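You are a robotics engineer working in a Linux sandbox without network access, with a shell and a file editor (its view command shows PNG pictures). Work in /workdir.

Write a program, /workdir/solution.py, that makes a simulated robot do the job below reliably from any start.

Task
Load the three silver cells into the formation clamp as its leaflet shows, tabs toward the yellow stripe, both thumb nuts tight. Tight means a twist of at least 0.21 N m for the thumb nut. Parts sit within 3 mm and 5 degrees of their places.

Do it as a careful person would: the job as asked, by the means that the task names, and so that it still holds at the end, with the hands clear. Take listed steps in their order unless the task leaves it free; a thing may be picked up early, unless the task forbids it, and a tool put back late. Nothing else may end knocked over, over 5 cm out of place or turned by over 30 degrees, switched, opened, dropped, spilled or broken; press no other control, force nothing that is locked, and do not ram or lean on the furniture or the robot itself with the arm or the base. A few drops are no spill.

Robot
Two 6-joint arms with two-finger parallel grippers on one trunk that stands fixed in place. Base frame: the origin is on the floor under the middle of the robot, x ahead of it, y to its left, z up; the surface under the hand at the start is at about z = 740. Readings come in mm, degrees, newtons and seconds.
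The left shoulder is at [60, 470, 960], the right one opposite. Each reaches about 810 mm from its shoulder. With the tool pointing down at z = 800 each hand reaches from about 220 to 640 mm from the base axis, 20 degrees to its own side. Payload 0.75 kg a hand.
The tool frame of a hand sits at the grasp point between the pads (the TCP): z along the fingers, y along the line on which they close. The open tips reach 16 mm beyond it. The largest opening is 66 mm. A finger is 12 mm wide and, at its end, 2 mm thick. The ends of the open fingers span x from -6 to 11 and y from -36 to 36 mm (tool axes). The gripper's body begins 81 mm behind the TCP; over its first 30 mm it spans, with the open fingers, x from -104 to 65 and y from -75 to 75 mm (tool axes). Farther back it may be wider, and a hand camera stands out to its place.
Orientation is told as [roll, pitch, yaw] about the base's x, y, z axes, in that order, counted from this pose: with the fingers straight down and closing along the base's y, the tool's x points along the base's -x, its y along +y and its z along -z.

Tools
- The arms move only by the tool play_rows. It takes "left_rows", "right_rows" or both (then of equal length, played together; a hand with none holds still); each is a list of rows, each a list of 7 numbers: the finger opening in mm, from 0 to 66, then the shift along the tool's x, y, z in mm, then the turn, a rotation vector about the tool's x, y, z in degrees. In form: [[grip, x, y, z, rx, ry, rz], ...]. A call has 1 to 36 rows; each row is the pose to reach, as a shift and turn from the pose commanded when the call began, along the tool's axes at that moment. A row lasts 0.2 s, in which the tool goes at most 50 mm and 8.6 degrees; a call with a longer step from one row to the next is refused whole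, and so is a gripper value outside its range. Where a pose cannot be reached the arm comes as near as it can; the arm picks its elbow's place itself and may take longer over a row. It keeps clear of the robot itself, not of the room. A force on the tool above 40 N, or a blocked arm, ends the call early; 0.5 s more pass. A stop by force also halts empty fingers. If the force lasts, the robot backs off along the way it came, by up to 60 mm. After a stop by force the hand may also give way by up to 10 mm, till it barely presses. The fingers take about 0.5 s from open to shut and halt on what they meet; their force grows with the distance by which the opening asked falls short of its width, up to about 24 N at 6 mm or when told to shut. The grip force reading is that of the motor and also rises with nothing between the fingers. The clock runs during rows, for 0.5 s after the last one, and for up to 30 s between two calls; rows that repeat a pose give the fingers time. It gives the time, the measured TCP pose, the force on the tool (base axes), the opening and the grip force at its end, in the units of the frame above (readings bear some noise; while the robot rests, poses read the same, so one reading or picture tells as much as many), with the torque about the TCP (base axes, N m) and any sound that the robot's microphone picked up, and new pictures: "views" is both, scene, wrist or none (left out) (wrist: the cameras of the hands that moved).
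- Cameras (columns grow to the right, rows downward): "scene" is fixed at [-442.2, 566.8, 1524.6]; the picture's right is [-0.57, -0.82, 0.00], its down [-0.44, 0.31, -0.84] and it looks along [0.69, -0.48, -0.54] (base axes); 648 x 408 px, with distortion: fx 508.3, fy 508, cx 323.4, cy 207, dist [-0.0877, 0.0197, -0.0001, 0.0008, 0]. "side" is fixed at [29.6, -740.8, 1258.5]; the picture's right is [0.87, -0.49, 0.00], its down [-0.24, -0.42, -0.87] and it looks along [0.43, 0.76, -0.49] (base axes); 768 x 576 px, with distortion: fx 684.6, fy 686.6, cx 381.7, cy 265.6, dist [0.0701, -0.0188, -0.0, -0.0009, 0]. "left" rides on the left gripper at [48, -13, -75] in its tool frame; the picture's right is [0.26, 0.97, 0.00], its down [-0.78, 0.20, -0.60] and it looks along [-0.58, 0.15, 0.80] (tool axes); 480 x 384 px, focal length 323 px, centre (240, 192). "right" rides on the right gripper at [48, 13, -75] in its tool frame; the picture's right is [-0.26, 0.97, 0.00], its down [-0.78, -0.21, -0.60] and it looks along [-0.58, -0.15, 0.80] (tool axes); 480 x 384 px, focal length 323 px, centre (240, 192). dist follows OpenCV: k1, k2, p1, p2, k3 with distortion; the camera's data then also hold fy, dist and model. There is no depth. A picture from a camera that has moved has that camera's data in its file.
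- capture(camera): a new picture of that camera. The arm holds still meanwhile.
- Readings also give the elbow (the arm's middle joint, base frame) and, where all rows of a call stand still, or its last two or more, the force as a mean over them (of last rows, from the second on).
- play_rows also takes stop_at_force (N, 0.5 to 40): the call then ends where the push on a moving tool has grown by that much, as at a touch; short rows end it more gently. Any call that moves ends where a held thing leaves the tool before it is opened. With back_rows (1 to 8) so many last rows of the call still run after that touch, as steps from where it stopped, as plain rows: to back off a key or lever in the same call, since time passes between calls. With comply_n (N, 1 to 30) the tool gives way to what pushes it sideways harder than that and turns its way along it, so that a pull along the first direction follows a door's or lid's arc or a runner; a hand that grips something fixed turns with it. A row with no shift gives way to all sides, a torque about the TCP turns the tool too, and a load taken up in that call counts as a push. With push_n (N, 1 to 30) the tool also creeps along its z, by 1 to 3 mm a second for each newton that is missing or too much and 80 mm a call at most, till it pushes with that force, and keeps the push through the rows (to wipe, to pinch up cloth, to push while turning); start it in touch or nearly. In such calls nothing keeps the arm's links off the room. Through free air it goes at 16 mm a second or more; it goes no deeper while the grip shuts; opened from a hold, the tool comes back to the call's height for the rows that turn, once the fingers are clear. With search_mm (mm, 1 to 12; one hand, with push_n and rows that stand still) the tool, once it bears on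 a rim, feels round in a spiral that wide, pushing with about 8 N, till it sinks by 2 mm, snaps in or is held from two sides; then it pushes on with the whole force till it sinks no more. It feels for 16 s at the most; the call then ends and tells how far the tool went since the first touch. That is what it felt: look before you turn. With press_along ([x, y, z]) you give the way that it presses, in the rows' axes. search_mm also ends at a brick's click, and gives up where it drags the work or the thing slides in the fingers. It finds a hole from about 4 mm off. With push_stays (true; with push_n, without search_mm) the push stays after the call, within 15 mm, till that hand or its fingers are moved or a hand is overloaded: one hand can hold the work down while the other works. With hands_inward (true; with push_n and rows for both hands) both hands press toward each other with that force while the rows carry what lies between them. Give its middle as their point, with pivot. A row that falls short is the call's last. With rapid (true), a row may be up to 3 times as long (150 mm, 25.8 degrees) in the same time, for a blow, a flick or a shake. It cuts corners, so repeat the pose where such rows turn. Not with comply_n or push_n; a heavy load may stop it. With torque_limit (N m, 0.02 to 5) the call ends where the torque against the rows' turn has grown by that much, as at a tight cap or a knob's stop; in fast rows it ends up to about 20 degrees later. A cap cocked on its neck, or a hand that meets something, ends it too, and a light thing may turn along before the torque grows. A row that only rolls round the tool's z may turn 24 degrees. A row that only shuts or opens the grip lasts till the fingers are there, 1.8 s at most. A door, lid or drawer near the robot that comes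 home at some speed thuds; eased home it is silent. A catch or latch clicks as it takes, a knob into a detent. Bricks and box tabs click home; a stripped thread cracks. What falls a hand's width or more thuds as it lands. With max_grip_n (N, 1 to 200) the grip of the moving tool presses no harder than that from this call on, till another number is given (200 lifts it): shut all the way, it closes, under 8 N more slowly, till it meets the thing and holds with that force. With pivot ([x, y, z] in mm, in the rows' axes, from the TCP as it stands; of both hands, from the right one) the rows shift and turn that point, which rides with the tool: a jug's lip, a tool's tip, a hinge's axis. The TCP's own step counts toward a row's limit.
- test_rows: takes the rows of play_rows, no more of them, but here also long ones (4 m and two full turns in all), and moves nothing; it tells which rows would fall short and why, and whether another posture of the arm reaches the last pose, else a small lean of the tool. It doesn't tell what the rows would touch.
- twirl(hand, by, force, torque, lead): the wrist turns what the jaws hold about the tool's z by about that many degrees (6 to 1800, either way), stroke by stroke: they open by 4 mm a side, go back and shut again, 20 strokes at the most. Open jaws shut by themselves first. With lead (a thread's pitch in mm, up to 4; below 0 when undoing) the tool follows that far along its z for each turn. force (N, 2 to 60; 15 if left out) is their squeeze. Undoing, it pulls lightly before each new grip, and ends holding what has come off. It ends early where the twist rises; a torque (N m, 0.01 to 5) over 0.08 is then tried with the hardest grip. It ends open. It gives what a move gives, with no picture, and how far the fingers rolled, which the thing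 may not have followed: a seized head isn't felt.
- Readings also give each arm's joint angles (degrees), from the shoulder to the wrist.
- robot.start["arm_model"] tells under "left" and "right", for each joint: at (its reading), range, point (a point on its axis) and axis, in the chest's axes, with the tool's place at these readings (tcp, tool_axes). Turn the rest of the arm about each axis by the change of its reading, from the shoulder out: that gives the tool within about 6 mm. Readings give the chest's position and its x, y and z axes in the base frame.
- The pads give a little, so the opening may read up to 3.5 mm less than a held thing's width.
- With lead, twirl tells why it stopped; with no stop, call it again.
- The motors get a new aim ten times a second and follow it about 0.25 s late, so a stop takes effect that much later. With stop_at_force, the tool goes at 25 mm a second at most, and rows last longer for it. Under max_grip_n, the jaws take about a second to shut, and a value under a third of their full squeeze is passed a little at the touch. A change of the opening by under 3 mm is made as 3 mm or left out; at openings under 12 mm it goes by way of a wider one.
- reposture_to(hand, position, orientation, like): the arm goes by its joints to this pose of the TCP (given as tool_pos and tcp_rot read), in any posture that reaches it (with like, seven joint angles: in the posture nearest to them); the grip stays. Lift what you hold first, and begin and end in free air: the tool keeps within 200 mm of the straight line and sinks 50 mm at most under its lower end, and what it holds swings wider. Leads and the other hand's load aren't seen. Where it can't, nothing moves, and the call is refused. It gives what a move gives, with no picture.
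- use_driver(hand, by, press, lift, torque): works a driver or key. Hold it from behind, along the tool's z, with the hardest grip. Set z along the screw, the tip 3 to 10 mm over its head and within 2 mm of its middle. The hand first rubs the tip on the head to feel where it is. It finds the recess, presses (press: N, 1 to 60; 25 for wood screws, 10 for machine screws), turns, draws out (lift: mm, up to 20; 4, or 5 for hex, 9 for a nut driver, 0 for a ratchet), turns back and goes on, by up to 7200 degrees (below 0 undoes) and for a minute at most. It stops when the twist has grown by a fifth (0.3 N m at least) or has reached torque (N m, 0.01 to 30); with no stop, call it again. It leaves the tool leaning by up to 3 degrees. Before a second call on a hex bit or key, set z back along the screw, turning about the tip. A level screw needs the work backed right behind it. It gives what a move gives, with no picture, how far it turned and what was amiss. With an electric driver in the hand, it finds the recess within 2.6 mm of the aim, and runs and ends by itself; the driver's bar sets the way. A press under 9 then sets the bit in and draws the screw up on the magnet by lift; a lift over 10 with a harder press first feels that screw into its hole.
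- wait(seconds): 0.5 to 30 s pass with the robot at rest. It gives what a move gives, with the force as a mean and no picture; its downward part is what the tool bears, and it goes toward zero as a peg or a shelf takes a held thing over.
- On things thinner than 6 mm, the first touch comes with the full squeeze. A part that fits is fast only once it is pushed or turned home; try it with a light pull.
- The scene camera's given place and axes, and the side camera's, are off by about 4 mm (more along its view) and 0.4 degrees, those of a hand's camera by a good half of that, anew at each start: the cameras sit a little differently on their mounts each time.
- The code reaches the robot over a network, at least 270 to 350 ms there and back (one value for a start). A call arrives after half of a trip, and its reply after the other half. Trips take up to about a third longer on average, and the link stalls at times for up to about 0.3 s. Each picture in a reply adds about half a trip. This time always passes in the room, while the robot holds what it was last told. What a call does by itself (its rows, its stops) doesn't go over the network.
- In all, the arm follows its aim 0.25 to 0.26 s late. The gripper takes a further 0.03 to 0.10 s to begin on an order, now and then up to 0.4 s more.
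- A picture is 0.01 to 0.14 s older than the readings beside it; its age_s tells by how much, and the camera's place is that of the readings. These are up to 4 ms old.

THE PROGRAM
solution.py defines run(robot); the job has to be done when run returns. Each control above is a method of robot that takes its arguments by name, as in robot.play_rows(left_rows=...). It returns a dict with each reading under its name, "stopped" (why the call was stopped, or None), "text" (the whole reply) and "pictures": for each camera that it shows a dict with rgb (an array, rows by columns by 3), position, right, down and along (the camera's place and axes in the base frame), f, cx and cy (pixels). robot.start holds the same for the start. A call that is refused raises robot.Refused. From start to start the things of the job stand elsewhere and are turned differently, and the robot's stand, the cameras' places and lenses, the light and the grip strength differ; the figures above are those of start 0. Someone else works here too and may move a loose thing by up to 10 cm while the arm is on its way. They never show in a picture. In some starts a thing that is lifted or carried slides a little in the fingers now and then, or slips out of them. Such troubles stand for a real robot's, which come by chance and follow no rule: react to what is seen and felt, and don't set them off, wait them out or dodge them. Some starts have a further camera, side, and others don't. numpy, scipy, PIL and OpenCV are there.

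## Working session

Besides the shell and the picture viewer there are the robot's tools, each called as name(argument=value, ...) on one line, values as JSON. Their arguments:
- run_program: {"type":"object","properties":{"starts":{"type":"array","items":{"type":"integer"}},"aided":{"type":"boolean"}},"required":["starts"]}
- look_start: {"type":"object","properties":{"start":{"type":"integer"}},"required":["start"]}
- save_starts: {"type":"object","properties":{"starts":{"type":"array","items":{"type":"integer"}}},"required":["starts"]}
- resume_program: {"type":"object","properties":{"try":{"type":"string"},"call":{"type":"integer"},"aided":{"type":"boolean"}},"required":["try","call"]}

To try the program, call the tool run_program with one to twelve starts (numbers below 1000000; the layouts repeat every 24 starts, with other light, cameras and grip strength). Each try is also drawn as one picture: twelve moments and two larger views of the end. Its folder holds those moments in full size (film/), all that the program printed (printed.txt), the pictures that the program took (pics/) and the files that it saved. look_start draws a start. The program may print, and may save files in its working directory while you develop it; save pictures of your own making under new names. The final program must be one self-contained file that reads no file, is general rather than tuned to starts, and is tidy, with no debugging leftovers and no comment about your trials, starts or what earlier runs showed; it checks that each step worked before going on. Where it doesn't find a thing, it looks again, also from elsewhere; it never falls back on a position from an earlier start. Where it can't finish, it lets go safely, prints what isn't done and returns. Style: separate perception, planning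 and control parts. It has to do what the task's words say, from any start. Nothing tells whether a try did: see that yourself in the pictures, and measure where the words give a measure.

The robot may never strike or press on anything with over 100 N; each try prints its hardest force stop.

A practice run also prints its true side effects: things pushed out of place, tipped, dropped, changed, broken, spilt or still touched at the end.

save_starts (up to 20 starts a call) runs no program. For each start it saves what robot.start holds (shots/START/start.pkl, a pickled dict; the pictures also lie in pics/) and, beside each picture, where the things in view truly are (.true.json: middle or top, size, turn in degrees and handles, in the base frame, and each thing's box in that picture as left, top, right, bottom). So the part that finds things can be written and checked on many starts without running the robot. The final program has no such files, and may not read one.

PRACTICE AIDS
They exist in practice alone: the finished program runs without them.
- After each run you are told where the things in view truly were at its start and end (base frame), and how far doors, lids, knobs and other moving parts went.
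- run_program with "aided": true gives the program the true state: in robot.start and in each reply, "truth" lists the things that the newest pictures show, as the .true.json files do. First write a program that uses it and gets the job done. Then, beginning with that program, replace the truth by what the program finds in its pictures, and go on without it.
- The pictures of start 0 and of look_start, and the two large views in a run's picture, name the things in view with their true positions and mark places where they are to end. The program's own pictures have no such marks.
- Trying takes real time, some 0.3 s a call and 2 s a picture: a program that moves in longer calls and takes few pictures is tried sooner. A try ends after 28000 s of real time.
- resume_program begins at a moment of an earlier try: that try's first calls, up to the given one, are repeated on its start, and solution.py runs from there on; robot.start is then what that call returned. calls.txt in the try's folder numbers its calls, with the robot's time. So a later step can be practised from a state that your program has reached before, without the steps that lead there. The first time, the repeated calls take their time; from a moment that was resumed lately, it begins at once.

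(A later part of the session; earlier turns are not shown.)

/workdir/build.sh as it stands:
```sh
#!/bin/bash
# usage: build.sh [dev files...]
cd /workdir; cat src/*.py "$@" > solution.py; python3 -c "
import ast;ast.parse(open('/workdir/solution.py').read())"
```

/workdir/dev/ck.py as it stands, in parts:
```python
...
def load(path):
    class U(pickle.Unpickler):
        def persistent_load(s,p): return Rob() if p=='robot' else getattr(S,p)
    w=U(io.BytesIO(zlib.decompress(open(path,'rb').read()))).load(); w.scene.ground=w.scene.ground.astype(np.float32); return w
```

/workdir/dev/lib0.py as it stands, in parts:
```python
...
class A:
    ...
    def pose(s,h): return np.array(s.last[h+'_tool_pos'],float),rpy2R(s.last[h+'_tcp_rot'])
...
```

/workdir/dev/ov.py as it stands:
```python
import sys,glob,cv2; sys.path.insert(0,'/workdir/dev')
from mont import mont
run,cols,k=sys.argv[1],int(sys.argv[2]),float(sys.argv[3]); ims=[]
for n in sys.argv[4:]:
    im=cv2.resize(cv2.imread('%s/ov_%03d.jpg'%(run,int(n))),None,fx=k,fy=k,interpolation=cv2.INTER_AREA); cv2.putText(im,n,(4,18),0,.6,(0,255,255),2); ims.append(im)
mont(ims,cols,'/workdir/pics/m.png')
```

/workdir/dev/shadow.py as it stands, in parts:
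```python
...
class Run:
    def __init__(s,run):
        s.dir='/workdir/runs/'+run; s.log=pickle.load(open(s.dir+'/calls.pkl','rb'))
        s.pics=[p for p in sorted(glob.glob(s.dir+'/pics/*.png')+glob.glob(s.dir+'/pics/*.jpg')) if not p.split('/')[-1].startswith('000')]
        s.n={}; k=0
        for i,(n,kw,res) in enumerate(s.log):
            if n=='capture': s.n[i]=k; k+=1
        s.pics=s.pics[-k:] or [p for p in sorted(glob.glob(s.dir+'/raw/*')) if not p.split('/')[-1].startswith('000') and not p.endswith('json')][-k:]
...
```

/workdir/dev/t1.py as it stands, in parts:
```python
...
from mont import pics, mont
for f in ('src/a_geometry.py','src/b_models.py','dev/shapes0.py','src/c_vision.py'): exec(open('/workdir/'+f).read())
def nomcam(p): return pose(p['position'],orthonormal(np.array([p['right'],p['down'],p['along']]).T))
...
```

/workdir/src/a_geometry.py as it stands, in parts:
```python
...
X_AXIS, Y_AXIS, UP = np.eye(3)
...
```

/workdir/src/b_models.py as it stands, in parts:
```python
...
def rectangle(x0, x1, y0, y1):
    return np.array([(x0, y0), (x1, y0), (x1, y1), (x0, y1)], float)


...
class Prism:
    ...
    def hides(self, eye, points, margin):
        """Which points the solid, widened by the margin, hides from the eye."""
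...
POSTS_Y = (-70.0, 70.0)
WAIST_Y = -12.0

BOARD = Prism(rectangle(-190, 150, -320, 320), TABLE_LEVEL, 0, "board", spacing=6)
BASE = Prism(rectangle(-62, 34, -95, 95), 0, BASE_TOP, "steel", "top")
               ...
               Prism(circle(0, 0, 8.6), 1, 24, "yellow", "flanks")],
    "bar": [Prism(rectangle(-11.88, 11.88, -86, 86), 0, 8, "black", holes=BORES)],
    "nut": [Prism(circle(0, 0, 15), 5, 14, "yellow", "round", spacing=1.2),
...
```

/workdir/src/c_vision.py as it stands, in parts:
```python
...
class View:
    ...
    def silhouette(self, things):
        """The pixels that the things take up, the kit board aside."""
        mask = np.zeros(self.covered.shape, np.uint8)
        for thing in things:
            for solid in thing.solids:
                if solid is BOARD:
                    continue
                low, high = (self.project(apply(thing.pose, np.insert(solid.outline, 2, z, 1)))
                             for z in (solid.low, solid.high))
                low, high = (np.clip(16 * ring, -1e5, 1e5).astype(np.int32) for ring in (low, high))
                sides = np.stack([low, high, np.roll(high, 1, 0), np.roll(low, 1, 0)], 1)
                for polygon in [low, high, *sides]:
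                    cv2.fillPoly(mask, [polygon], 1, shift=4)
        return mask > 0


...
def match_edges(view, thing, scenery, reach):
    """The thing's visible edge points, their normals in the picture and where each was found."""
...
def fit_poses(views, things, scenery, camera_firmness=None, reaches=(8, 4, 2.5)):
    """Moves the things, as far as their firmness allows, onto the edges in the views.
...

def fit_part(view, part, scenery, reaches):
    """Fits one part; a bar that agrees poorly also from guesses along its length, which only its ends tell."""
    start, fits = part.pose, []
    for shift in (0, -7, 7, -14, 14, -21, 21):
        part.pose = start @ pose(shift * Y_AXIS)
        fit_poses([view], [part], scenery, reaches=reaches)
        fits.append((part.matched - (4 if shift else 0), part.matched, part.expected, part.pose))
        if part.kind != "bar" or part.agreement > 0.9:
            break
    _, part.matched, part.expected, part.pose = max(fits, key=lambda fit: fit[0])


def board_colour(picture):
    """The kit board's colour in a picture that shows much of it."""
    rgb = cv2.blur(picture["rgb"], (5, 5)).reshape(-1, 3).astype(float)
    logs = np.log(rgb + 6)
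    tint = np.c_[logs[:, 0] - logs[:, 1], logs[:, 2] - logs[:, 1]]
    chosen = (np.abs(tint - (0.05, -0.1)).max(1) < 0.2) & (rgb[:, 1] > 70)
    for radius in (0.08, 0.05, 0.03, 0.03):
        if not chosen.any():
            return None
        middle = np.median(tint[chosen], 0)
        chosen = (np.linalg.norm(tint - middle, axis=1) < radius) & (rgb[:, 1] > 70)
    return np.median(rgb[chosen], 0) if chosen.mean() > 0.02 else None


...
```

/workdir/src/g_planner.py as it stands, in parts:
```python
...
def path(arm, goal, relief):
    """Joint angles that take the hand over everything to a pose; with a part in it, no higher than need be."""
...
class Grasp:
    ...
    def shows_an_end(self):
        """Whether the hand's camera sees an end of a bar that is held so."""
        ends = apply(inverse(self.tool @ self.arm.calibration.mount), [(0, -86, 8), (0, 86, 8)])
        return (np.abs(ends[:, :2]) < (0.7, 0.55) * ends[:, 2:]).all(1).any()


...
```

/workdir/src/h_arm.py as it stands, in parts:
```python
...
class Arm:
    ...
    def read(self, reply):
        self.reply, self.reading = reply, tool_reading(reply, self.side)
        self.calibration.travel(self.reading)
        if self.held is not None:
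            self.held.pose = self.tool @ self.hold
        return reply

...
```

```bash
cd /workdir && cat src/j_skills.py
```

```text
# ======================================================================
# Control: handling the parts
# ======================================================================

UNSURE = information((3, 3, 0.6), (0.8, 0.8, 3))
UNSURE_TIPPED = information((3, 3, 2), (7, 7, 7))
ON_POSTS = information((1, 1, 3), (2.5, 2.5, 0.7))
ON_STACK = information((1, 1, 0.4), (0.4, 0.4, 0.7))
IN_POCKET = information((2, 2, 1), (2, 2, 2))
ON_THREAD = information((1, 1, 1), (0.3, 0.3, 1))
TIPS = pose(PINCH)


def bore_height(part):
    """The height of the lower mouth of a part's higher bore."""
    return part.pose[2, 3] + KINDS[part.kind].span * abs(part.pose[2, 1])


def on_posts(part, place):
    """Whether a part has its bores round the posts, the same way round as at its place."""
    offset = np.linalg.norm((part.pose - place)[:2, 3])
    depth = 2 if part.kind == "nut" and offset < 2 else 3.5
    return part.kind != "cell" and offset < 4.5 and bore_height(part) < POST_TOP - depth


def corrected_aim(aim, part, place):
    """The sideways allowance for the next go, after a part came down beside its place."""
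    return shortened(aim + 0.5 * (place - part.pose)[:3, 3] * (1, 1, 0), 2.5)


class Handler(Lookout):
    """Picks parts up and puts them down."""

    def sight(self, arm, part):
        """Looks afresh at a part that is about to be picked."""
        part.firmness = UNSURE if abs(tilt_of(part.pose) - 90) > 87 else UNSURE_TIPPED
        view = self.look(arm)
        if part.kind == "bar":
            part.firmness = UNSURE
            fit_part(view, part, self.scene.things, (10, 5, 2.5))
        if part in self.scene.parts and (part.agreement < 0.45 or part.matched < 12):
            self.scene.forget([part])
            self.scene.discover([view])
        if part not in self.scene.parts:
            raise Setback(f"the {part.kind} is not where it was")

    def close_on(self, arm, kind, width):
        arm.relax()
        arm.set_grip(0, KINDS[kind].squeeze, rows=4)
        if not -5 < arm.opening - width < 3:
            raise Setback(f"the fingers closed to {arm.opening:.0f} mm on the {kind}")

    def take(self, move):
        """Closes the fingers on a part; tells the way in which to lift it."""
        arm, part, spec, grip = move.grasp.arm, move.part, KINDS[move.part.kind], move.grasp.grip
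        part.pose = move.source
        closing = (part.pose @ move.approach)[:3, 1]
        upward = unit(UP - closing * closing[2])

        def hand(height):
            return pose(height * upward) @ part.pose @ move.approach

        arm.grip, hover = move.opening, spec.height - grip.point[2] + spec.depth + 7
        self.travel(arm, hand(45))
        self.sight(arm, part)
        shift, degrees = gap(part.pose, move.source)
        if (shift > 4 or degrees > 2) and not possible(arm, hand(3), move.opening, self.scene.relief()):
            raise Setback(f"the {part.kind} needs another grasp")
        arm.glide(hand(hover))
        self.sight(arm, part)
        arm.align(TIPS, hand(hover) @ TIPS, 30, 1.5)
        if arm.miss(TIPS, hand(hover) @ TIPS, 0) > 5:
            raise Setback(f"the hand did not get over the {part.kind}")
        arm.glide(hand(4), 6)
        if arm.sink(TIPS, hand(0) @ TIPS, push=7) > 3.3 and ground_gap(arm.tool, arm.opening) > 2.3:
            raise Setback(f"the fingers did not get down beside the {part.kind}")
        self.close_on(arm, part.kind, grip.width)
        arm.held, arm.hold, arm.slipped = part, pinched(inverse(arm.tool) @ part.pose, move.grasp), False
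        return upward

    def watch(self, arm):
        """Looks with a part in the hand, and checks that it is still there."""
        if arm.opening < min(grip.width for grip in KINDS[arm.held.kind].grips) - 8:
            arm.slipped = True
            raise Setback(f"the {arm.held.kind} slipped out of the fingers")
        self.look(arm)

    def bring(self, arm, frame):
        """Carries the part in the hand to a pose over the clamp, and checks that the clamp is there."""
        self.travel(arm, frame @ inverse(arm.hold))
        self.watch(arm)
        if self.scene.clamp_lost:
            raise Setback("the clamp is not where it was")

    def release(self, move, height=30):
        """Lets go of a part that bears on something, and rises from it."""
        arm = move.grasp.arm
        arm.relax()
        arm.held = None
        arm.set_grip(move.grasp.grip.width + 2 * FINGER_GAP, rows=3)
        arm.rise(height)

    def set_down(self, move, tool):
        """Brings the part in the hand down on the kit board, with the hand in about that pose."""
        arm = move.grasp.arm

        def hand(height):
            lowest = apply(tool @ arm.hold, SKINS[move.part.kind])[:, 2].min()
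            return raised(tool, height - lowest)

        self.travel(arm, hand(20))
        self.watch(arm)
        arm.glide(hand(4), 8)
        arm.sink(TIPS, raised(tool, -2) @ TIPS)

    def put(self, move, spot):
        """Sets the part in the hand aside."""
        arm, part = move.grasp.arm, move.part
        self.set_down(move, spot @ move.grasp.tool)
        level = swing(part.pose[:3, 2], spot[:3, 2]) @ part.pose[:3, :3]
        resting = pose((*part.pose[:2, 3], spot[2, 3]), level)
        self.release(move, 45)
        part.pose = resting
        self.sight(arm, part)

    def topple(self, move):
        """Stands the part in the hand on its edge, and lets it tip onto its foot."""
        self.set_down(move, move.destination @ inverse(move.grasp.arm.hold))
        self.release(move, 60)
        self.scene.forget([move.part])

    def enter(self, arm, over):
        """Gets the part in the hand onto the tips of the posts."""
        part, aim = arm.held, np.zeros(3)
        self.bring(arm, over(POST_TOP + 20))
        for _ in range(6):
            arm.glide(over(POST_TOP + 7) @ inverse(arm.hold))
            self.watch(arm)
            arm.align(arm.hold, pose(aim) @ over(POST_TOP + 5), KINDS[part.kind].span, 1.2)
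            arm.feel(arm.hold, pose(aim) @ over(THREAD_START - (1 if part.kind == "nut" else 2)), 2.2)
            self.watch(arm)
            aim = corrected_aim(aim, part, over(0))
            if KINDS[part.kind].round and part.pose[2, 3] > THREAD_START + 0.5:
                arm.seek(3.5)
                self.watch(arm)
            elif not on_posts(part, over(0)) and bore_height(part) < POST_TOP - 1:
                arm.feel(arm.hold, over(THREAD_START - 4), 1.2, 16)
                self.watch(arm)
            if on_posts(part, over(0)):
                return
            arm.rise(POST_TOP + 16 - part.pose[2, 3], free=False)
            self.watch(arm)
            if KINDS[part.kind].round and part.pose[2, 3] < POST_TOP - 0.5:
                return arm.relax()
        raise Setback(f"the {part.kind} did not go onto the posts")

    def lower(self, arm, over, level):
        """Works the part in the hand down the posts in stages, easing it up where it catches."""
        part, catches = arm.held, 0
        while bore_height(part) > level + 2.5 and catches < 6:
            height = part.pose[2, 3]
            if height > STUB_FOOT:
                arm.align(arm.hold, over(height), KINDS[part.kind].span, 0.8, tries=2, pressing=True)
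            goal = max(level - 3, STUB_FOOT - 8 if height > STUB_FOOT - 2 else height - 22)
            arm.feel(arm.hold, over(goal), 0.8 + 0.2 * catches, 20)
            self.watch(arm)
            if bore_height(part) > goal + 5.5:
                catches += 1
                arm.glide(over(bore_height(part) + 5) @ inverse(arm.hold), 8, free=False)
                self.watch(arm)

    def thread(self, move, over, level):
        """Lowers the part in the hand down the posts, and checks where it rests."""
        arm, part = move.grasp.arm, move.part
        self.lower(arm, over, level)
        if not on_posts(part, over(level)):
            raise Setback(f"the {part.kind} came off the posts")
        let_go, down = part.pose, KINDS[part.kind].round or bore_height(part) < level + 3
        self.release(move)
        for guess in [over(level)] if down else [over(level), let_go]:
            part.pose, part.firmness = guess, ON_STACK if down else ON_POSTS
            self.scene.observe(arm, arm.picture())
            if part.agreement > 0.5:
                break
        if not down and (part.agreement < 0.5 or bore_height(part) > level + 3):
            raise Setback(f"the {part.kind} is not down on the stack")

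    def seat(self, move, place):
        """Lowers the cell in the hand into its carrier's pocket, and checks where it rests."""
        arm, part, aim = move.grasp.arm, move.part, np.zeros(3)
        self.bring(arm, raised(place(), 35))
        for _ in range(4):
            arm.glide(pose(aim + 10 * UP) @ place() @ inverse(arm.hold))
            for _ in range(2):
                self.watch(arm)
                arm.align(arm.hold, pose(aim + 7 * UP) @ place(), KINDS[part.kind].span, 1.2)
            arm.feel(arm.hold, pose(aim - 3 * UP) @ place(), 2.0)
            self.watch(arm)
            if np.abs(difference(part.pose, place())[:3]).max() < 2:
                break
            aim = corrected_aim(aim, part, place())
            arm.rise(12, free=False)
        else:
            raise Setback("the cell did not go into its pocket")
        self.release(move)
        part.firmness = IN_POCKET
        self.look(arm)
        step = difference(part.pose, place())
        if part.agreement < 0.4 or np.abs(step[:2]).max() > 2.2 or np.degrees(np.abs(step[3:]).max()) > 2.5:
            raise Setback("the cell does not lie in its pocket")

    def withdraw(self, arm, opening):
        """Opens the fingers and rises."""
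        arm.relax()
        arm.held = None
        arm.set_grip(opening)
        arm.rise(45)

    def recover(self, move):
        """Brings the hand, empty, clear of everything after a setback."""
        arm, part = move.grasp.arm, move.part
        if arm.held is not None and not arm.slipped and not on_posts(part, move.destination):
            arm.relax()
            arm.rise(20)
            spot = Router(self.arms, self.scene, part, move.destination).spot_for(move.grasp)
            return self.put(move, move.source if spot is None else spot)
        if arm.held is not None and arm.slipped:
            self.scene.forget([part])
        self.withdraw(arm, move.opening)
        self.scene.discover([self.look(arm)])


# ======================================================================
# Control: the thumb nuts
# ======================================================================

TIGHT_TORQUE = 0.21
TORQUE_MARGIN = 0.04
AMPLE_TORQUE = 0.31
SEATING_TORQUE = 0.13
HIGHEST_SEAT = 94.0
USUAL_SEAT = 89.5
LOWEST_SEAT = 85.0
NUT_OPENING = 46.0
NUT_TIPS = 6.0


def counted_height(nut):
    """Where a nut's turns so far have brought it, had there been no stop."""
    return THREAD_START - PITCH * nut.wound / 360


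class Fitter(Handler):
    """Starts, runs down and tightens thumb nuts, stroke by stroke."""

    def find_on_post(self, arm, nut):
        """Looks for a nut where it should be on its post."""
        posts = apply(self.scene.base.pose, [(0, y, 0) for y in POSTS_Y]) * (1, 1, 0)
        post = posts[np.linalg.norm(posts - nut.pose[:3, 3], axis=1).argmin()]
        nut.pose, nut.firmness = pose(post + max(counted_height(nut), STUB_FOOT) * UP), ON_THREAD
        self.look(arm)
        if nut.agreement < 0.4:
            raise Setback("a nut is not on its post")

    def start_nut(self, move, over):
        """Turns the nut in the hand onto its thread."""
        arm, nut = move.grasp.arm, move.part
        self.enter(arm, over)
        nut.wound, _ = arm.screw(nut.pose[:3, 3], FIRST_STROKE, 15, torque_limit=0.25)
        self.release(move)
        self.find_on_post(arm, nut)

    def grip_nut(self, arm, nut, tool):
        self.find_on_post(arm, nut)
        arm.align(TIPS, pose(nut.pose[:3, 3] + NUT_TIPS * UP, tool[:3, :3]), 0, 1.3)
        self.close_on(arm, "nut", 30)

    def swing_back(self, arm, nut, degrees):
        arm.relax()
        arm.set_grip(NUT_OPENING)
        upright = angle_between(arm.tool[:3, 2], -UP) < 8
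        arm.follow(arm.circling(nut.pose[:3, 3], degrees, 0), 80 if upright else 55, rapid=True)

    def stroke(self, arm, nut, tool, arc):
        """Turns a nut through an arc, by parts where it may seat; tells if it may have seated."""
        self.grip_nut(arm, nut, tool)
        wary = counted_height(nut) - PITCH * arc / 360 < HIGHEST_SEAT
        parts, options = (int(np.ceil(arc / 80)), {"torque_limit": SEATING_TORQUE}) if wary else (1, {})
        wound = nut.wound
        for _ in range(parts):
            turned, resisted = arm.screw(nut.pose[:3, 3], arc / parts, 38, **options)
            nut.wound += turned
            resisted |= wary and arm.miss(TIPS, nut.pose, 0) > 4.5
            if resisted:
                break
        self.swing_back(arm, nut, nut.wound - wound)
        return resisted or counted_height(nut) < USUAL_SEAT

    def tighten(self, arm, nut, tool, idle):
        """Turns a seated nut on till it bears an ample twist, or the pads have slipped over a rib."""
        self.grip_nut(arm, nut, tool)
        before = arm.tool
        nut.twist = arm.wring(nut.pose[:3, 3], idle + AMPLE_TORQUE) - idle
        self.swing_back(arm, nut, -yaw_of(arm.tool[:3, :3] @ before[:3, :3].T))

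    def run_down(self, arm, tool, arc, nut, until):
        """Winds a nut down to a height at most, and tightens it if it seats."""
        arm.grip = NUT_OPENING
        self.travel(arm, raised(tool, 25))
        idle, tightenings = arm.idle_twist(), 0
        self.look(arm)
        arm.glide(tool)
        while counted_height(nut) > until and tightenings < 12:
            if nut.twist > SEATING_TORQUE or self.stroke(arm, nut, tool, arc):
                self.tighten(arm, nut, tool, idle)
                tightenings += 3 if nut.twist > SEATING_TORQUE else 1
                if nut.twist > TIGHT_TORQUE + TORQUE_MARGIN:
                    break

    def wind(self, nut, until=LOWEST_SEAT):
        """Runs a nut down with the arm that can do it best."""
        for _ in range(4):
            found = stroke_for(self.arms, nut.pose[:3, 3] + NUT_TIPS * UP)
            if found is None:
                break
            arm = found[0]
            try:
                self.run_down(*found, nut, until)
                return arm.rise(35)
            except Setback as setback:
                print(f"{setback}; trying again")
                self.withdraw(arm, NUT_OPENING)
                self.find_clamp()
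        raise Setback("a nut could not be turned")


# ======================================================================
# Control: the job
# ======================================================================

# The leaflet's steps: the part, and its y and height on the clamp's base.
STEPS = [("carrier", 0, 15), ("cell", 0, 23), ("carrier", 0, 27), ("cell", 0, 35), ("carrier", 0, 39),
         ("cell", 0, 47), ("plate", 0, 51.5), ("spring", 70, 59.5), ("spring", -70, 59.5), ("bar", 0, 85.2),
         ("nut", 70, THREAD_START), ("nut", -70, THREAD_START)]
BAR_TOP = 93.0


class Worker(Fitter):
    """Carries out the leaflet's steps."""

    def plan(self, kind, goal, failed):
        """The best first move for a part of a kind; one that lies on the clamp comes first."""
        for _ in range(3):
            if self.scene.missing(kind):
                self.search(kind)
            parts = self.scene.loose(kind)
            astray = [part for part in parts if gap(part.pose, goal)[0] < 90 and part.pose[2, 3] > BASE_TOP - 3]
            moves = [Router(self.arms, self.scene, part, goal, failed).first_move() for part in astray or parts]
            if any(moves):
                return min(filter(None, moves), key=lambda move: move.cost)
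            self.scene.forget(parts)
        raise Setback(f"no {kind} was found within reach")

    def carry_out(self, move, place):
        arm, part = move.grasp.arm, move.part
        turned, level = inverse(place()) @ move.destination, place()[2, 3]

        def over(height):
            return raised(place(), height - level) @ turned

        threaded = move.final and on_posts(part, place()) and gap(move.source, move.destination)[1] < 30
        upward = self.take(move)
        if not threaded:
            arm.rise(28, upward)
        self.watch(arm)
        if not move.final:
            return self.topple(move) if move.topples else self.put(move, move.destination)
        if part.kind == "cell":
            self.seat(move, place)
        elif part.kind == "nut":
            self.start_nut(move, over)
        else:
            if not threaded:
                self.enter(arm, over)
            self.thread(move, over, level)
        part.placed = True

    def attempt(self, move, place):
        """Carries out a move, and leaves the hand empty however it goes; tells if it went well."""
        try:
            self.carry_out(move, place)
            return True
        except Setback as setback:
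            print(f"{setback}; trying again")
        for _ in range(3):
            try:
                self.recover(move)
                return False
            except Setback as setback:
                print(f"{setback}; backing off")
        raise Setback(f"the {move.grasp.arm.side} hand could not be got clear")

    def do_step(self, kind, y, z):
        carriers = [part for part in self.scene.parts if part.kind == "carrier" and part.placed]

        def place():
            under = max(carriers, key=lambda part: part.pose[2, 3]) if kind == "cell" else self.scene.base
            return flat_pose(*apply(under.pose, (0, y, 0))[:2], z, yaw_of(under.pose))

        failed = []
        for _ in range(12):
            if self.clamp_doubted:
                self.find_clamp()
            move = self.plan(kind, place(), failed)
            if not self.attempt(move, place):
                failed.append(move.grasp)
            if move.part.placed:
                return move.part
        raise Setback(f"the {kind} could not be put in place")

    def do_nuts(self):
        """The nuts go down by turns, so that the bar stays level, till neither turns any farther."""
        first = self.do_step(*STEPS[-2])
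        self.wind(first, BAR_TOP)
        second = self.do_step(*STEPS[-1])
        self.wind(second)
        self.wind(first)
        for nut in 2 * [second, first]:
            wound = nut.wound
            self.wind(nut)
            if nut.wound - wound < 90 and min(first.twist, second.twist) >= TIGHT_TORQUE:
                return
        raise Setback(f"the nuts bore {first.twist:.2f} and {second.twist:.2f} N m")

    def work(self):
        self.survey()
        for step in STEPS[:-2]:
            self.do_step(*step)
        self.do_nuts()

    def clear_hands(self):
        for arm in self.arms:
            try:
                if arm.held is not None:
                    self.withdraw(arm, arm.opening + 2 * FINGER_GAP)
                self.park(arm)
            except Setback as setback:
                print(setback)


def run(robot):
    worker = Worker(robot)
    try:
        worker.work()
        print("Done: the three cells are loaded and both thumb nuts are tight.")
    except Exception as trouble:
        placed = sum(part.placed for part in worker.scene.parts)
        left = [f"the {kind}" for kind, _, _ in STEPS[placed:]] + ["tightening the nuts"]
        print(f"Stopped: {trouble}. Not done: {', '.join(left)}.")
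    worker.clear_hands()
```

```bash
cd /workdir && ./build.sh && python3 dev/t_barfix.py 36 41 45; for s in 36 41 45; do ls runs/033_start$s/pics | wc -l; ls runs/033_start$s/raw | wc -l; ls runs/033_start$s/pics | head -8; ls runs/033_start$s/ov_* | wc -l; grep -n "=== bar" runs/033_start$s/log.txt | cut -c1-220; done
```

```text
36 S(-145.3 19.4 -0.3 75/104) S(-145.2 19.6 -0.2 77/100) H[-0.6 0.3|77%] H[-0.1 -0.1|79%] H[-0.1 0.0|80%] H[0.0 -0.1|80%](-0.9 19.2 95.8) H[-0.2 -0.1|77%](-0.8 19.3 87.5)
41 S(-153.4 -37.1 -0.3 4/77) S(-151.4 -35.5 -0.3 2/71) H[0.3 -0.3|6%] H[-1.1 -1.0|4%] H[0.0 -0.0|1%] H[-0.1 -0.0|5%](10.1 4.1 104.4) H[-0.3 -0.5|5%] H[0.2 0.5|7%] H[-0.1 -0.1|5%](3.2 2.7 104.8) H[-0.2 0.2|6%] H[-0.5 0.1|8%] H[0.2 0.0|6%](6.6 3.7 104.1) H[2.5 0.2|11%]
45 S(-145.5 -0.2 -0.3 23/127) S(-143.7 15.6 -0.4 23/104) H[13.5 8.1|17%] H[22.0 1.3|51%] H[-20.8 1.2|62%] H[-18.9 -11.4|62%](-0.4 11.5 97.2) H[-9.5 -5.6|97%](2.9 1.9 87.7) H[-0.1 -0.4|100%](4.6 1.8 88.2) H[-0.1 0.2|100%](2.3 2.0 87.7)
422
422
000_left.json
000_left.png
000_right.json
000_right.png
000_scene.json
000_scene.png
000_side.json
000_side.png
206
438:[413/136 t0] plan === bar right grip(0, 0, 4.5) lean 0 skew 0 cost 1.0 final True (-145.6 -0.1 -0.4 y0.1 t0.2) -> (0.1 -0.8 85.2 y0.0 t0.0) (0 calls)
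628
628
000_left.json
000_left.png
000_right.json
000_right.png
000_scene.json
000_scene.png
000_side.json
000_side.png
310
657:[406/143 t0] plan === bar right grip(0, 0, 4.5) lean 24 skew 0 cost 3.6 final True (-151.9 -37.8 -0.3 y156.5 t0.0) -> (0.9 -2.0 85.2 y179.8 t0.0) (0 calls)
796:[484/168 t0] plan === bar right grip(0, 0, 4.5) lean 20 skew 0 cost 4.2 final True (-159.6 103.2 -0.2 y-44.8 t0.3) -> (0.7 -1.6 85.2 y-0.0 t0.0) (0 calls)
957:[576/197 t0] plan === bar right grip(0, 20, 4.5) lean 16 skew 0 cost 5.0 final True (-36.0 -183.2 -0.3 y89.5 t0.2) -> (0.7 -1.2 85.2 y-179.8 t0.0) (0 calls)
1015:[611/207 t0] plan === bar right grip(0, 20, 4.5) lean 24 skew 0 cost 4.9 final True (-197.7 -51.2 -0.4 y-44.2 t8.3) -> (3.3 -0.5 85.2 y-175.9 t0.0) (0 calls)
434
434
000_left.json
000_left.png
000_right.json
000_right.png
000_scene.json
000_scene.png
000_side.json
000_side.png
213
344:[325/107 t0] plan === bar right grip(0, 0, 4.5) lean 20 skew 0 cost 3.9 final True (-145.6 -0.3 -0.3 y179.9 t0.1) -> (0.0 -0.4 85.2 y179.9 t0.0) (0 calls)
```

```bash
cd /workdir && for s in 36 41 45; do ls runs/033_start$s/pics | grep png | sed -n '5,9p;135,140p'; ls runs/033_start$s/pics | grep png | tail -3; python3 -c "
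import pickle
L=pickle.load(open('runs/033_start$s/calls.pkl','rb')); print(len(L), sum(n=='capture' for n,_,_ in L))"; done; sed -n 438,470p runs/033_start36/log.txt | cut -c1-260; sed -n 344,380p runs/033_start45/log.txt | cut -c1-260
```

```text
005_right.png
008_right.png
011_right.png
014_right.png
017_right.png
449_right.png
451_right.png
453_right.png
456_right.png
458_right.png
462_right.png
905_right.png
907_right.png
913_right.png
867 207
005_right.png
008_right.png
011_right.png
014_right.png
017_right.png
303_right.png
305_right.png
309_right.png
311_right.png
313_right.png
319_right.png
984_right.png
990_right.png
992_right.png
1223 310
005_right.png
008_right.png
011_right.png
014_right.png
017_right.png
448_left.png
452_left.png
458_left.png
460_left.png
468_left.png
474_left.png
990_right.png
997_right.png
999_right.png
947 213
[413/136 t0] plan === bar right grip(0, 0, 4.5) lean 0 skew 0 cost 1.0 final True (-145.6 -0.1 -0.4 y0.1 t0.2) -> (0.1 -0.8 85.2 y0.0 t0.0) (0 calls)
[415/137 t0] look r (-148 3 45) corr 0.2 0.1 -0.3 boa 24/26 bas 49/49 bar 57/67 | bas(0.4 -0.8 -0.4 y-0.0 t0.1)
[416/137 t925] glide [1.2, 0.7, 0.3] [0.0, -0.2, -0.1] (1 calls)
[417/138 t0] look r (-144 1 15) corr 0.0 -0.0 0.0 bar 59/68 | 
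[417/138 t0] align True [1.1, 0.6, 0.3] [0.0, -0.2, -0.0] (0 calls)
[418/138 t927] glide [0.2, -0.7, -0.6] [-0.2, -0.0, 0.1] (1 calls)
[419/138 t929] sink [-0.1, -1.1, -0.2] [-0.2, 0.1, 0.2] z=0.4 F=[0.1, -0.4, 6.2] (1 calls)
[421/138 t932] set_grip (0, 200) -> 23.2 f=28.8 (1 calls)
[422/138 t934] glide [1.0, -0.5, 0.4] [-0.2, -0.1, 0.0] (1 calls)
[423/139 t0]   held 85/95 change [-1.2, -0.5, 1.1] [0.0, -0.4, 0.1] open 23.2
[423/139 t0] look r (-144 -1 29) corr 0.0 0.1 0.1 bas 36/36 bar 85/95 | bas(0.5 -0.8 -0.4 y-0.1 t0.1) bar(-144.0 0.8 27.0 y0.1 t0.3)
[425/140 t0]   held 87/95 change [-0.2, 0.0, -0.1] [-0.0, 0.2, 0.0] open 23.2
[425/140 t0] look r (1 -6 123) corr 0.6 -0.5 0.2 boa 46/47 bas 36/48 pla 39/41 bar 87/95 | bas(0.4 -0.8 -0.4 y-0.0 t0.1) pla(-0.0 -1.1 51.9 y-0.1 t0.2) bar(1.4 -3.8 121.1 y-0.4 t0.3)
[426/140 t941] glide [-0.6, -0.1, -0.7] [-0.2, 0.0, 0.1] (1 calls)
[427/141 t0]   held 87/96 change [-0.2, -0.0, 0.0] [-0.0, 0.0, 0.0] open 23.2
[427/141 t0] look r (-0 -3 112) corr 0.1 -0.2 -0.2 boa 42/42 bas 38/47 pla 36/39 bar 87/96 | bas(0.4 -0.8 -0.4 y0.1 t0.1) pla(-0.1 -1.2 51.9 y-0.1 t0.2) bar(-0.1 -0.9 110.1 y0.1 t0.3)
[427/141 t0] align True [-0.4, -0.2, 1.1] [-0.3, 0.0, 0.0] (0 calls)
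[428/141 t947] feel [-0.7, 0.6, -2.2] [-0.2, 0.3, 0.3] z=94.8 F=[3.0, 3.3, 1.1] (1 calls)
[429/142 t0]   held 89/90 change [-0.1, -0.0, -0.0] [-0.0, 0.0, 0.0] open 23.2
[429/142 t0] look r (-1 -3 97) corr 0.0 -0.1 0.1 boa 39/39 bas 27/38 car 12/20 pla 37/38 bar 89/90 | bas(0.4 -0.8 -0.4 y0.0 t0.1) pla(0.0 -1.3 51.9 y-0.1 t0.2) bar(-0.3 -0.2 94.9 y0.4 t0.3)
[431/142 t951] align False [-0.8, 0.5, -0.3] [-0.1, 0.3, 0.1] (2 calls)
[432/142 t956] feel [-0.7, 0.6, 4.4] [-0.3, 0.2, 0.0] z=86.6 F=[0.0, -1.0, 5.0] (1 calls)
[433/143 t0]   held 87/89 change [-0.2, -0.0, 0.1] [0.1, -0.5, -0.0] open 23.2
[433/143 t0] look r (-1 -3 88) corr 0.0 -0.0 0.0 boa 38/38 bas 29/39 car 12/22 pla 42/49 bar 87/89 | bas(0.4 -0.8 -0.4 y-0.0 t0.1) pla(0.0 -1.4 51.9 y-0.2 t0.2) bar(-0.3 -0.0 86.5 y0.1 t0.2)
[434/143 t958] set_grip (38.0,) -> 38.2 f=0.1 (1 calls)
[435/143 t961] glide [-0.3, 0.3, 0.1] [-0.1, 0.0, -0.1] (1 calls)
[436/144 t0] look r (-1 -3 117) corr 0.2 -0.1 -0.0 boa 61/62 bas 62/73 car 9/25 pla 81/84 bar 109/109 | bas(0.3 -1.0 -0.4 y0.0 t0.1) pla(-0.1 -1.2 51.8 y-0.0 t0.1)
[436/144 t0] CKPT 436 ('nut', 70, 99.0)
[436/144 t0] plan === nut right grip(0, 0, 9.5) lean 12 skew 0 cost 2.7 final True (60.8 -295.7 -0.1 y148.0 t0.0) -> (0.3 69.0 99.0 y-15.0 t0.0) (0 calls)
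[439/145 t0] look r (62 -296 52) corr -0.0 0.3 0.4 boa 21/21 nut 87/93 | 
[440/145 t975] glide [-0.2, 0.2, -0.1] [-0.0, -0.0, -0.1] (1 calls)
[441/146 t0] look r (60 -296 20) corr 0.0 0.1 -0.0 boa 20/20 nut 88/93 | 
[441/146 t0] align True [0.6, 0.5, 0.0] [-0.1, 0.0, -0.0] (0 calls)
[325/107 t0] plan === bar right grip(0, 0, 4.5) lean 20 skew 0 cost 3.9 final True (-145.6 -0.3 -0.3 y179.9 t0.1) -> (0.0 -0.4 85.2 y179.9 t0.0) (0 calls)
[328/108 t0] look r (-143 3 51) corr 0.1 -0.0 -0.4 boa 24/25 bas 29/30 bar 98/125 | bas(0.0 -0.4 -0.1 y-0.1 t0.1)
[329/108 t771] glide [0.0, -0.3, 1.0] [0.0, -0.0, 0.1] (1 calls)
[330/109 t0] look r (-145 1 17) corr -0.0 -0.0 -0.3 boa 16/16 bar 96/117 | 
[330/109 t0] align True [-0.0, 0.1, 0.2] [-0.7, -0.1, 0.3] (0 calls)
[331/109 t773] glide [0.2, 0.9, 1.4] [-0.0, -0.2, -0.2] (1 calls)
[332/109 t775] sink [-0.5, 0.0, -0.3] [-0.0, -0.2, -0.1] z=2.3 F=[1.5, 3.4, 3.3] (1 calls)
[333/109 t777] set_grip (0, 200) -> 23.3 f=23.0 (1 calls)
[334/109 t779] glide [-2.1, -2.3, -4.6] [-0.5, 0.7, -0.3] (1 calls)
[335/110 t0]   held 87/104 change [-0.3, -0.2, 0.8] [0.1, -1.1, -0.3] open 23.3
[335/110 t0] look r (-147 -2 26) corr 0.1 0.0 -0.0 bar 87/104 | bar(-147.5 -2.8 22.9 y179.7 t1.0)
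[337/111 t0]   held 100/103 change [-0.1, -0.1, 0.4] [0.0, -0.4, -0.1] open 23.3
[337/111 t0] look r (-2 -0 125) corr 0.2 -0.2 0.2 bas 42/50 bar 100/103 pla 59/62 | bas(-0.1 -0.5 -0.1 y0.0 t0.1) bar(-1.8 -0.9 121.3 y-179.9 t0.8) pla(-0.4 0.2 51.5 y-0.1 t0.2)
[338/111 t785] glide [2.2, 0.3, 0.2] [0.3, -0.1, -0.1] (1 calls)
[339/112 t0]   held 100/103 change [0.1, 0.1, -0.3] [0.0, 0.2, 0.1] open 23.3
[339/112 t0] look r (2 0 114) corr -0.2 -0.1 -0.7 bas 38/43 bar 100/103 pla 54/62 | bas(0.0 -0.5 -0.1 y0.0 t0.1) bar(2.0 -0.3 110.8 y179.8 t0.5) pla(-0.4 0.3 51.6 y-0.1 t0.1)
[343/112 t793] align True [0.9, 0.0, 1.0] [0.6, 0.5, 0.0] (4 calls)
[344/112 t798] feel [0.1, -0.5, 0.8] [0.3, 0.9, 0.1] z=97.8 F=[-5.8, -5.9, 0.8] (1 calls)
[345/113 t0]   held 94/98 change [-0.2, -0.1, 0.1] [-0.0, -1.0, 0.0] open 23.3
[345/113 t0] look r (0 -0 101) corr 0.1 0.0 0.2 bas 33/35 bar 94/98 pla 56/68 | bas(-0.1 -0.4 -0.1 y0.0 t0.1) bar(0.2 -1.1 97.8 y-179.9 t1.2) pla(-0.3 0.3 51.6 y-0.1 t0.1)
[347/113 t802] align True [0.4, -0.5, -0.4] [-0.7, 0.8, 0.0] (2 calls)
[348/113 t807] feel [0.6, 0.5, 4.2] [0.0, 0.9, 0.1] z=86.4 F=[8.2, 5.6, 8.1] (1 calls)
[349/114 t0]   held 89/92 change [-0.2, -0.1, 0.2] [0.1, -0.7, 0.1] open 23.3
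[349/114 t0] look r (1 1 90) corr -0.1 -0.1 0.3 bas 28/29 bar 89/92 pla 59/64 | bas(-0.0 -0.3 -0.1 y0.0 t0.1) bar(0.3 -0.0 86.5 y-179.9 t1.2) pla(-0.3 0.3 51.5 y-0.0 t0.2)
[350/114 t813] feel [0.3, 0.6, 4.3] [-0.4, 0.8, 0.2] z=86.5 F=[-15.4, -11.7, 6.3] (1 calls)
[351/115 t0]   held 89/91 change [-0.1, 0.0, -0.2] [-0.0, -0.1, 0.2] open 23.3
[351/115 t0] look r (1 1 90) corr 0.0 -0.1 0.1 bas 28/28 bar 89/91 pla 54/65 | bas(-0.0 -0.3 -0.1 y-0.0 t0.1) bar(0.4 0.0 86.7 y-179.9 t1.0) pla(-0.4 0.4 51.5 y-0.0 t0.2)
[352/115 t819] feel [0.7, 0.4, 4.4] [-0.1, 0.5, 0.1] z=86.6 F=[-1.2, -1.9, 10.4] (1 calls)
[353/116 t0]   held 88/91 change [-0.2, -0.0, -0.1] [0.2, -0.3, -0.0] open 23.3
[353/116 t0] look r (1 1 90) corr -0.0 -0.0 0.1 bas 30/31 bar 88/91 pla 62/65 | bas(-0.0 -0.2 -0.1 y-0.1 t0.1) bar(0.5 -0.1 86.7 y-179.8 t0.8) pla(-0.2 0.4 51.5 y0.0 t0.2)
[355/116 t822] set_grip (38.0,) -> 38.3 f=0.1 (1 calls)
[356/116 t824] glide [0.1, -1.1, -3.1] [-0.3, 0.0, -0.2] (1 calls)
[357/117 t0] look r (2 0 117) corr 0.1 0.1 0.1 bas 113/134 bar 113/114 pla 115/116 | bas(0.1 -0.1 -0.1 y-0.0 t0.0) pla(-0.3 0.3 51.5 y-0.0 t0.2)
[357/117 t0] CKPT 357 ('nut', 70, 99.0)
[357/117 t0] plan === nut right grip(0, 0, 9.5) lean 0 skew 0 cost 10.3 final False (74.2 -288.1 -0.1 y150.8 t0.0) -> (-165.0 55.0 0.0 y45.0 t0.0) (0 calls)
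[359/118 t0] look r (75 -288 52) corr -0.5 0.1 0.1 boa 23/23 nut 85/93 nut 16/16 | 
[360/118 t833] glide [3.0, 0.2, 2.5] [0.4, -0.4, -0.3] (1 calls)
```

```bash
cd /workdir && python3 - <<'E'
import re
p='dev/shadow.py'; s=open(p).read()
s=s.replace("sorted(glob.glob(s.dir+'/pics/*.png')+glob.glob(s.dir+'/pics/*.jpg'))","sorted(glob.glob(s.dir+'/pics/*.png')+glob.glob(s.dir+'/pics/*.jpg'),key=lambda p:int(p.split('/')[-1].split('_')[0]))")
open(p,'w').write(s)
E
python3 dev/t_barfix.py 36 41 45; python3 dev/ov.py runs/033_start36 2 0.7 137 138 139 140
```

```text
36 S(-145.3 19.4 -0.3 75/104) S(-145.2 19.6 -0.2 77/100) H[-0.6 0.3|77%] H[-0.1 -0.1|79%] H[-0.1 0.0|80%] H[0.0 -0.1|80%](-0.9 19.2 95.8) H[-0.2 -0.1|77%](-0.8 19.3 87.5)
41 S(-148.3 -29.1 -0.3 73/136) S(-148.4 -29.2 -0.3 54/67) H[-0.1 0.6|82%] H[-0.2 -0.9|97%] H[0.2 -0.2|97%] H[0.4 0.3|96%](4.0 12.3 103.9) H[-0.3 -0.1|96%] H[0.0 -0.2|97%] H[0.2 0.6|95%](-2.0 11.3 103.6) H[-0.2 -1.0|98%] H[-0.0 -0.2|98%] H[0.4 0.7|93%](1.0 12.0 103.9) H[-0.3 -0.4|97%]
45 S(-145.3 0.6 0.6 100/132) S(-145.2 0.3 1.1 91/117) H[-0.2 0.4|81%] H[-0.2 0.6|95%] H[0.0 -0.1|94%] H[0.0 0.0|94%](0.3 0.1 98.6) H[-0.1 0.0|98%](0.5 1.1 87.5) H[-0.1 0.2|98%](0.5 1.2 87.4) H[0.0 -0.4|97%](0.7 1.1 87.7)
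```

View /workdir/pics/m.png

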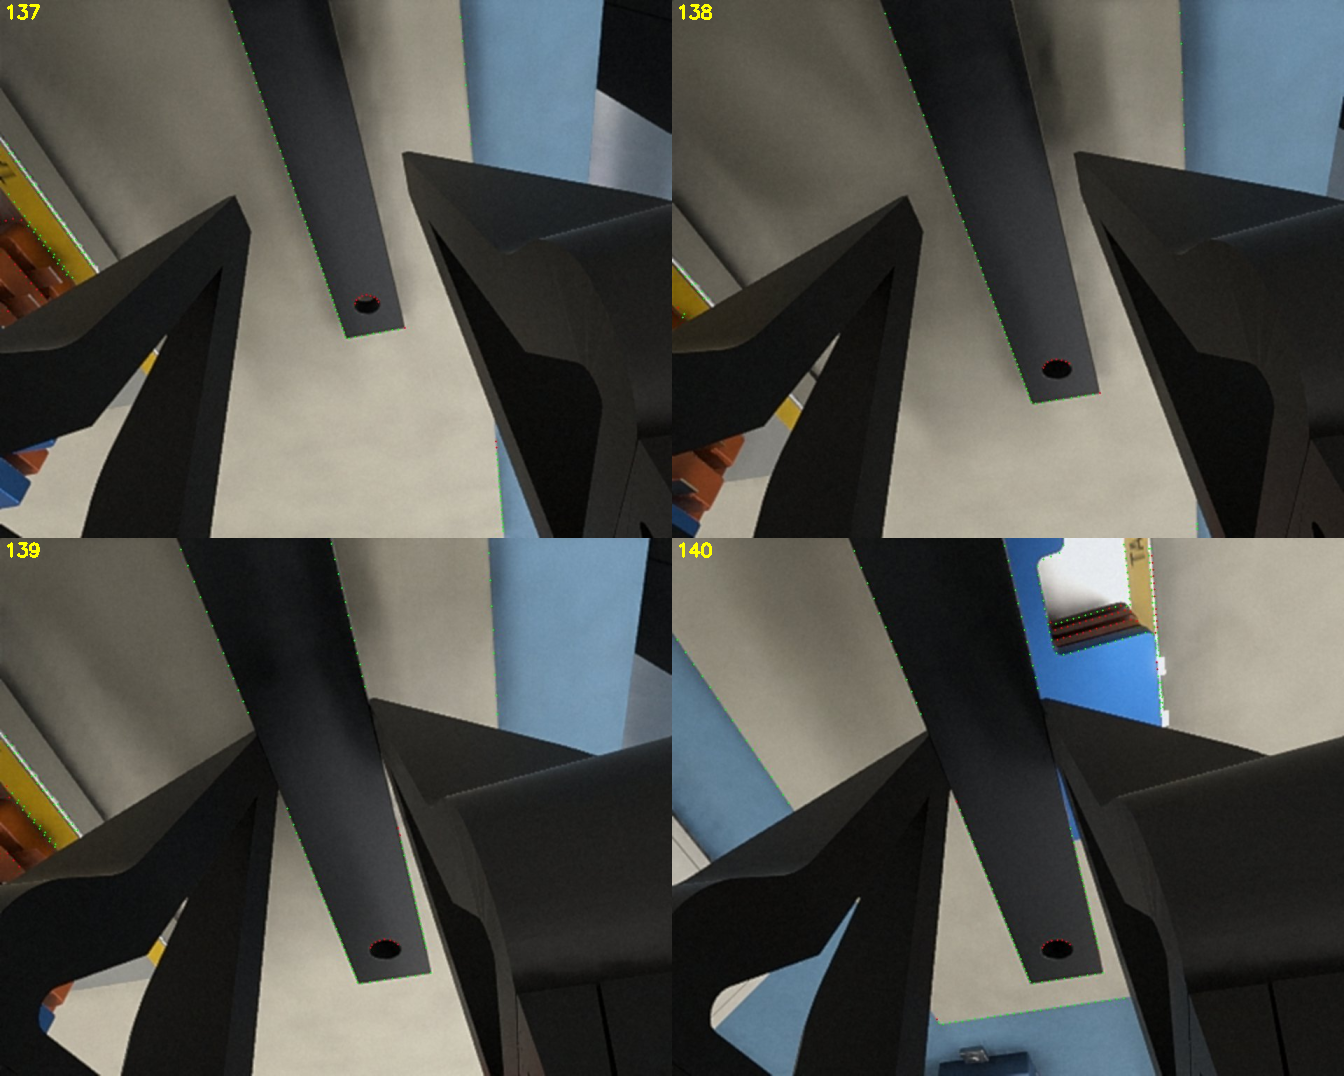

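```bash
cd /workdir && cat dev/edit.py && python3 - <<'E'
import sys; sys.path.insert(0,'dev')
p='src/c_vision.py'; s=open(p).read()
a=s.index('def fit_part('); b=s.index('def board_colour(')
s=s[:a]+'''def fit_part(view, part, scenery, reaches):
    """Fits one part; a bar also from guesses along its length, till one of its ends is found."""
    start, fits = part.pose, []
    for shift in (0, -7, 7, -14, 14, -21, 21) if part.kind == "bar" else (0,):
        part.pose = start @ pose(shift * Y_AXIS)
        fit_poses([view], [part], scenery, reaches=reaches)
        fits.append((part.matched, part.expected, part.pose))
        at_end = np.abs(match_edges(view, part, scenery, 2.5)[:, 1]) > BAR_REACH - 0.1
        if at_end.sum() > 5 and part.matched >= fits[0][0]:
            break
    else:
        del fits[1:]
    part.matched, part.expected, part.pose = fits[-1]


'''+s[b:]
s=s.replace('''        for solid in thing.solids:
            out |= solid.hides(local_eye, local, -0.7 if thing is owner else 0.7)
''','''        for solid in thing.solids:
            if solid is not BOARD or thing is owner:
                out |= solid.hides(local_eye, local, -0.7 if thing is owner else 0.7)
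''')
open(p,'w').write(s)
p='src/b_models.py'; s=open(p).read()
s=s.replace('WAIST_Y = -12.0\n','WAIST_Y = -12.0\nBAR_REACH = 86.0\n').replace('rectangle(-11.88, 11.88, -86, 86)','rectangle(-11.88, 11.88, -BAR_REACH, BAR_REACH)')
open(p,'w').write(s)
p='src/g_planner.py'; s=open(p).read()
s=s.replace('[(0, -86, 8), (0, 86, 8)]','[(0, -BAR_REACH, 8), (0, BAR_REACH, 8)]')
open(p,'w').write(s)
E
./build.sh && python3 dev/t_barfix.py 36 37 38 39 40 41 42 43 44 45 46 47 2>&1 | cut -c1-420
```

```text
def sub(f,a,b):
    f=f if '/' in f else '/workdir/src/'+f
    s=open(f).read(); assert s.count(a)==1,(f,s.count(a),a); open(f,'w').write(s.replace(a,b))
def between(f,a,b,new):
    """replace from the start of a up to (not including) b (None: end of file)"""
    f=f if '/' in f else '/workdir/src/'+f
    s=open(f).read(); assert s.count(a)==1,(f,s.count(a),a); i=s.index(a); j=len(s) if b is None else s.index(b,i+1); open(f,'w').write(s[:i]+new+s[j:])
36 S(-145.2 0.3 -0.6 108/117) S(-145.2 0.0 -0.5 110/118) H[-0.1 0.2|89%] H[-0.0 -0.2|91%] H[-0.1 0.0|91%] H[-0.4 -0.1|91%](-0.8 -0.4 95.8) H[-0.0 0.2|96%](-0.8 -0.4 87.3)
37 S(-115.5 29.1 0.1 109/119) S(-115.3 28.9 0.4 110/119) H[-0.1 0.9|86%] H[-0.7 0.3|100%] H[0.0 -0.0|92%] H[-0.3 0.3|97%](-0.5 0.1 93.8) H[-1.0 -0.3|93%](0.0 -0.5 87.7) H[1.0 -0.2|83%]
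38 S(-129.3 28.7 -0.9 116/126) S(-129.4 28.1 -0.3 112/122) H[-0.5 0.8|89%] H[-1.4 -0.4|100%] H[-0.0 0.1|92%] H[-0.8 -1.1|96%](-0.5 -1.8 96.1) H[-1.4 0.0|97%](0.7 -3.0 88.2) H[1.3 0.0|89%](0.6 -2.1 93.8) H[-0.4 -0.2|93%](0.8 -2.0 89.5) H[0.4 0.1|100%](0.4 -2.0 93.6)
39 S(-143.1 32.0 -1.3 102/111) S(-142.8 32.3 -1.5 105/114) H[-0.6 -0.2|90%] H[0.7 -0.1|89%] H[-0.0 -0.0|91%] H[0.0 0.0|91%](0.2 1.0 100.1) H[-0.2 0.1|100%](0.2 0.7 86.0)
40 S(-145.4 -0.3 -0.1 91/129) S(-145.2 -1.7 0.7 82/121) H[1.3 1.2|79%] H[0.1 0.8|93%] H[0.0 -0.1|90%] H[-1.6 -0.0|93%](-0.4 -1.0 96.3) H[0.3 0.3|95%](0.6 0.0 87.3)
41 S(-151.8 -37.7 0.0 64/140) S(-148.1 -30.1 1.2 65/120) H[-0.1 2.3|81%] H[-0.3 -0.6|97%] H[0.2 -0.2|97%] H[0.5 0.3|96%](4.0 12.4 104.0) H[-0.3 -0.0|96%] H[0.0 -0.2|97%] H[0.2 0.7|95%](-2.0 11.3 103.5) H[-0.2 -0.8|97%] H[-0.1 0.3|97%] H[0.5 -0.0|94%](1.0 12.0 103.9) H[-0.3 -0.2|97%]
42 S(-198.5 -7.8 -2.8 109/131) S(-198.4 -7.9 -2.1 106/123) H[0.0 0.8|90%] H[-0.2 -0.9|88%] H[0.5 0.1|89%] H[0.2 0.1|88%](0.9 5.5 104.9) H[-0.1 1.5|87%] H[-0.1 0.2|88%] H[0.0 -0.1|93%](-0.4 -1.5 98.6) H[-0.4 -0.0|94%](-0.1 -0.4 83.7)
Traceback (most recent call last):
  File "/workdir/dev/t_barfix.py", line 5, in <module>
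    m=re.search(r'\[(\d+)/[^\n]*plan === bar (\w+) grip\(0, (-?\d+), 4.5\)[^\n]*final True',L); n=int(m[1])
                                                                                                      ~^^^
TypeError: 'NoneType' object is not subscriptable
```

```bash
cd /workdir && python3 dev/t_barfix.py 44 45 46 47 2>&1 | cut -c1-420; grep -n -A3 "=== bar" runs/033_start40/log.txt | cut -c1-150 | head; sed -n 657,662p runs/033_start41/log.txt | cut -c1-200
```

```text
44 S(-131.5 -28.7 -0.4 107/119) S(-131.1 -29.2 -0.3 94/119) H[0.1 0.4|88%] H[1.3 -0.2|91%] H[0.1 0.0|91%] H[-0.7 -0.1|93%](-1.2 -0.3 96.5) H[0.5 0.1|96%](-0.5 -0.7 85.0)
45 S(-145.3 0.5 0.6 99/132) S(-145.2 -0.2 1.3 95/123) H[0.2 0.6|82%] H[-0.2 0.6|95%] H[-0.0 0.0|93%] H[0.0 0.0|94%](0.3 0.1 98.6) H[-0.1 0.0|98%](0.5 1.1 87.5) H[-0.1 0.1|98%](0.5 1.2 87.4) H[-0.0 -0.3|97%](0.7 1.1 87.6)
46 S(-145.3 0.2 -0.3 107/115) S(-145.4 -0.5 0.1 112/121) H[-0.6 0.6|90%] H[0.1 -0.1|91%] H[-0.1 -0.0|91%] H[-1.6 0.1|96%](-0.4 1.2 96.3) H[1.0 0.2|100%](-0.6 -0.5 85.7)
47 S(-145.4 0.3 -0.0 111/119) S(-145.4 -0.2 0.1 111/120) H[-0.2 -0.0|88%] H[0.1 0.0|91%] H[-0.0 -0.0|90%] H[-0.1 0.0|98%](-1.1 -0.1 95.0) H[-0.3 -0.1|91%](-0.4 -0.9 88.1) H[0.1 -0.1|96%](-0.4 -1.0 85.0)
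403:[394/125 t0] plan === bar right grip(0, 0, 4.5) lean 12 skew 0 cost 2.0 final True (-145.4 -0.1 -0.2 y-179.8 t0.0) -> (-0.1 -0.9 85.2 y-180.0 t0.0
404-[397/126 t0] look r (-142 4 51) corr -0.2 -0.0 -0.5 boa 31/31 bas 26/30 bar 63/72 | bas(0.1 -0.9 -0.3 y0.0 t0.2)
405-[398/126 t916] glide [0.2, 0.2, 0.9] [0.0, 0.1, 0.2] (1 calls)
406-[399/127 t0] look r (-145 1 16) corr -0.0 0.0 0.0 boa 21/21 bar 55/68 | 
[406/143 t0] plan === bar right grip(0, 0, 4.5) lean 24 skew 0 cost 3.6 final True (-151.9 -37.8 -0.3 y156.5 t0.0) -> (0.9 -2.0 85.2 y179.8 t0.0) (0 calls)
[407/143 t944] TEXT play_rows stops so far: 1, the hardest at 40 N
[408/143 t950] TEXT play_rows stops so far: 1, the hardest at 40 N
[409/144 t0] look r (-150 -33 52) corr -0.4 -0.0 -0.2 boa 30/31 bar 57/100 | 
[410/144 t952] TEXT play_rows stops so far: 1, the hardest at 40 N
[410/144 t952] glide [0.3, -0.2, 2.0] [0.3, -0.4, 0.3] (1 calls)
```

```bash
cd /workdir && python3 - <<'E'
import cv2,numpy as np
ims=[cv2.resize(cv2.imread(f),None,fx=.7,fy=.7,interpolation=cv2.INTER_AREA) for f in ['runs/033_start41/ov_144.jpg','runs/033_start41/ov_145.jpg','runs/033_start40/ov_126.jpg','runs/033_start40/ov_127.jpg']]
cv2.imwrite('pics/m.png',np.vstack([np.hstack(ims[:2]),np.hstack(ims[2:])]))
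E
```

```text
(no output)
```

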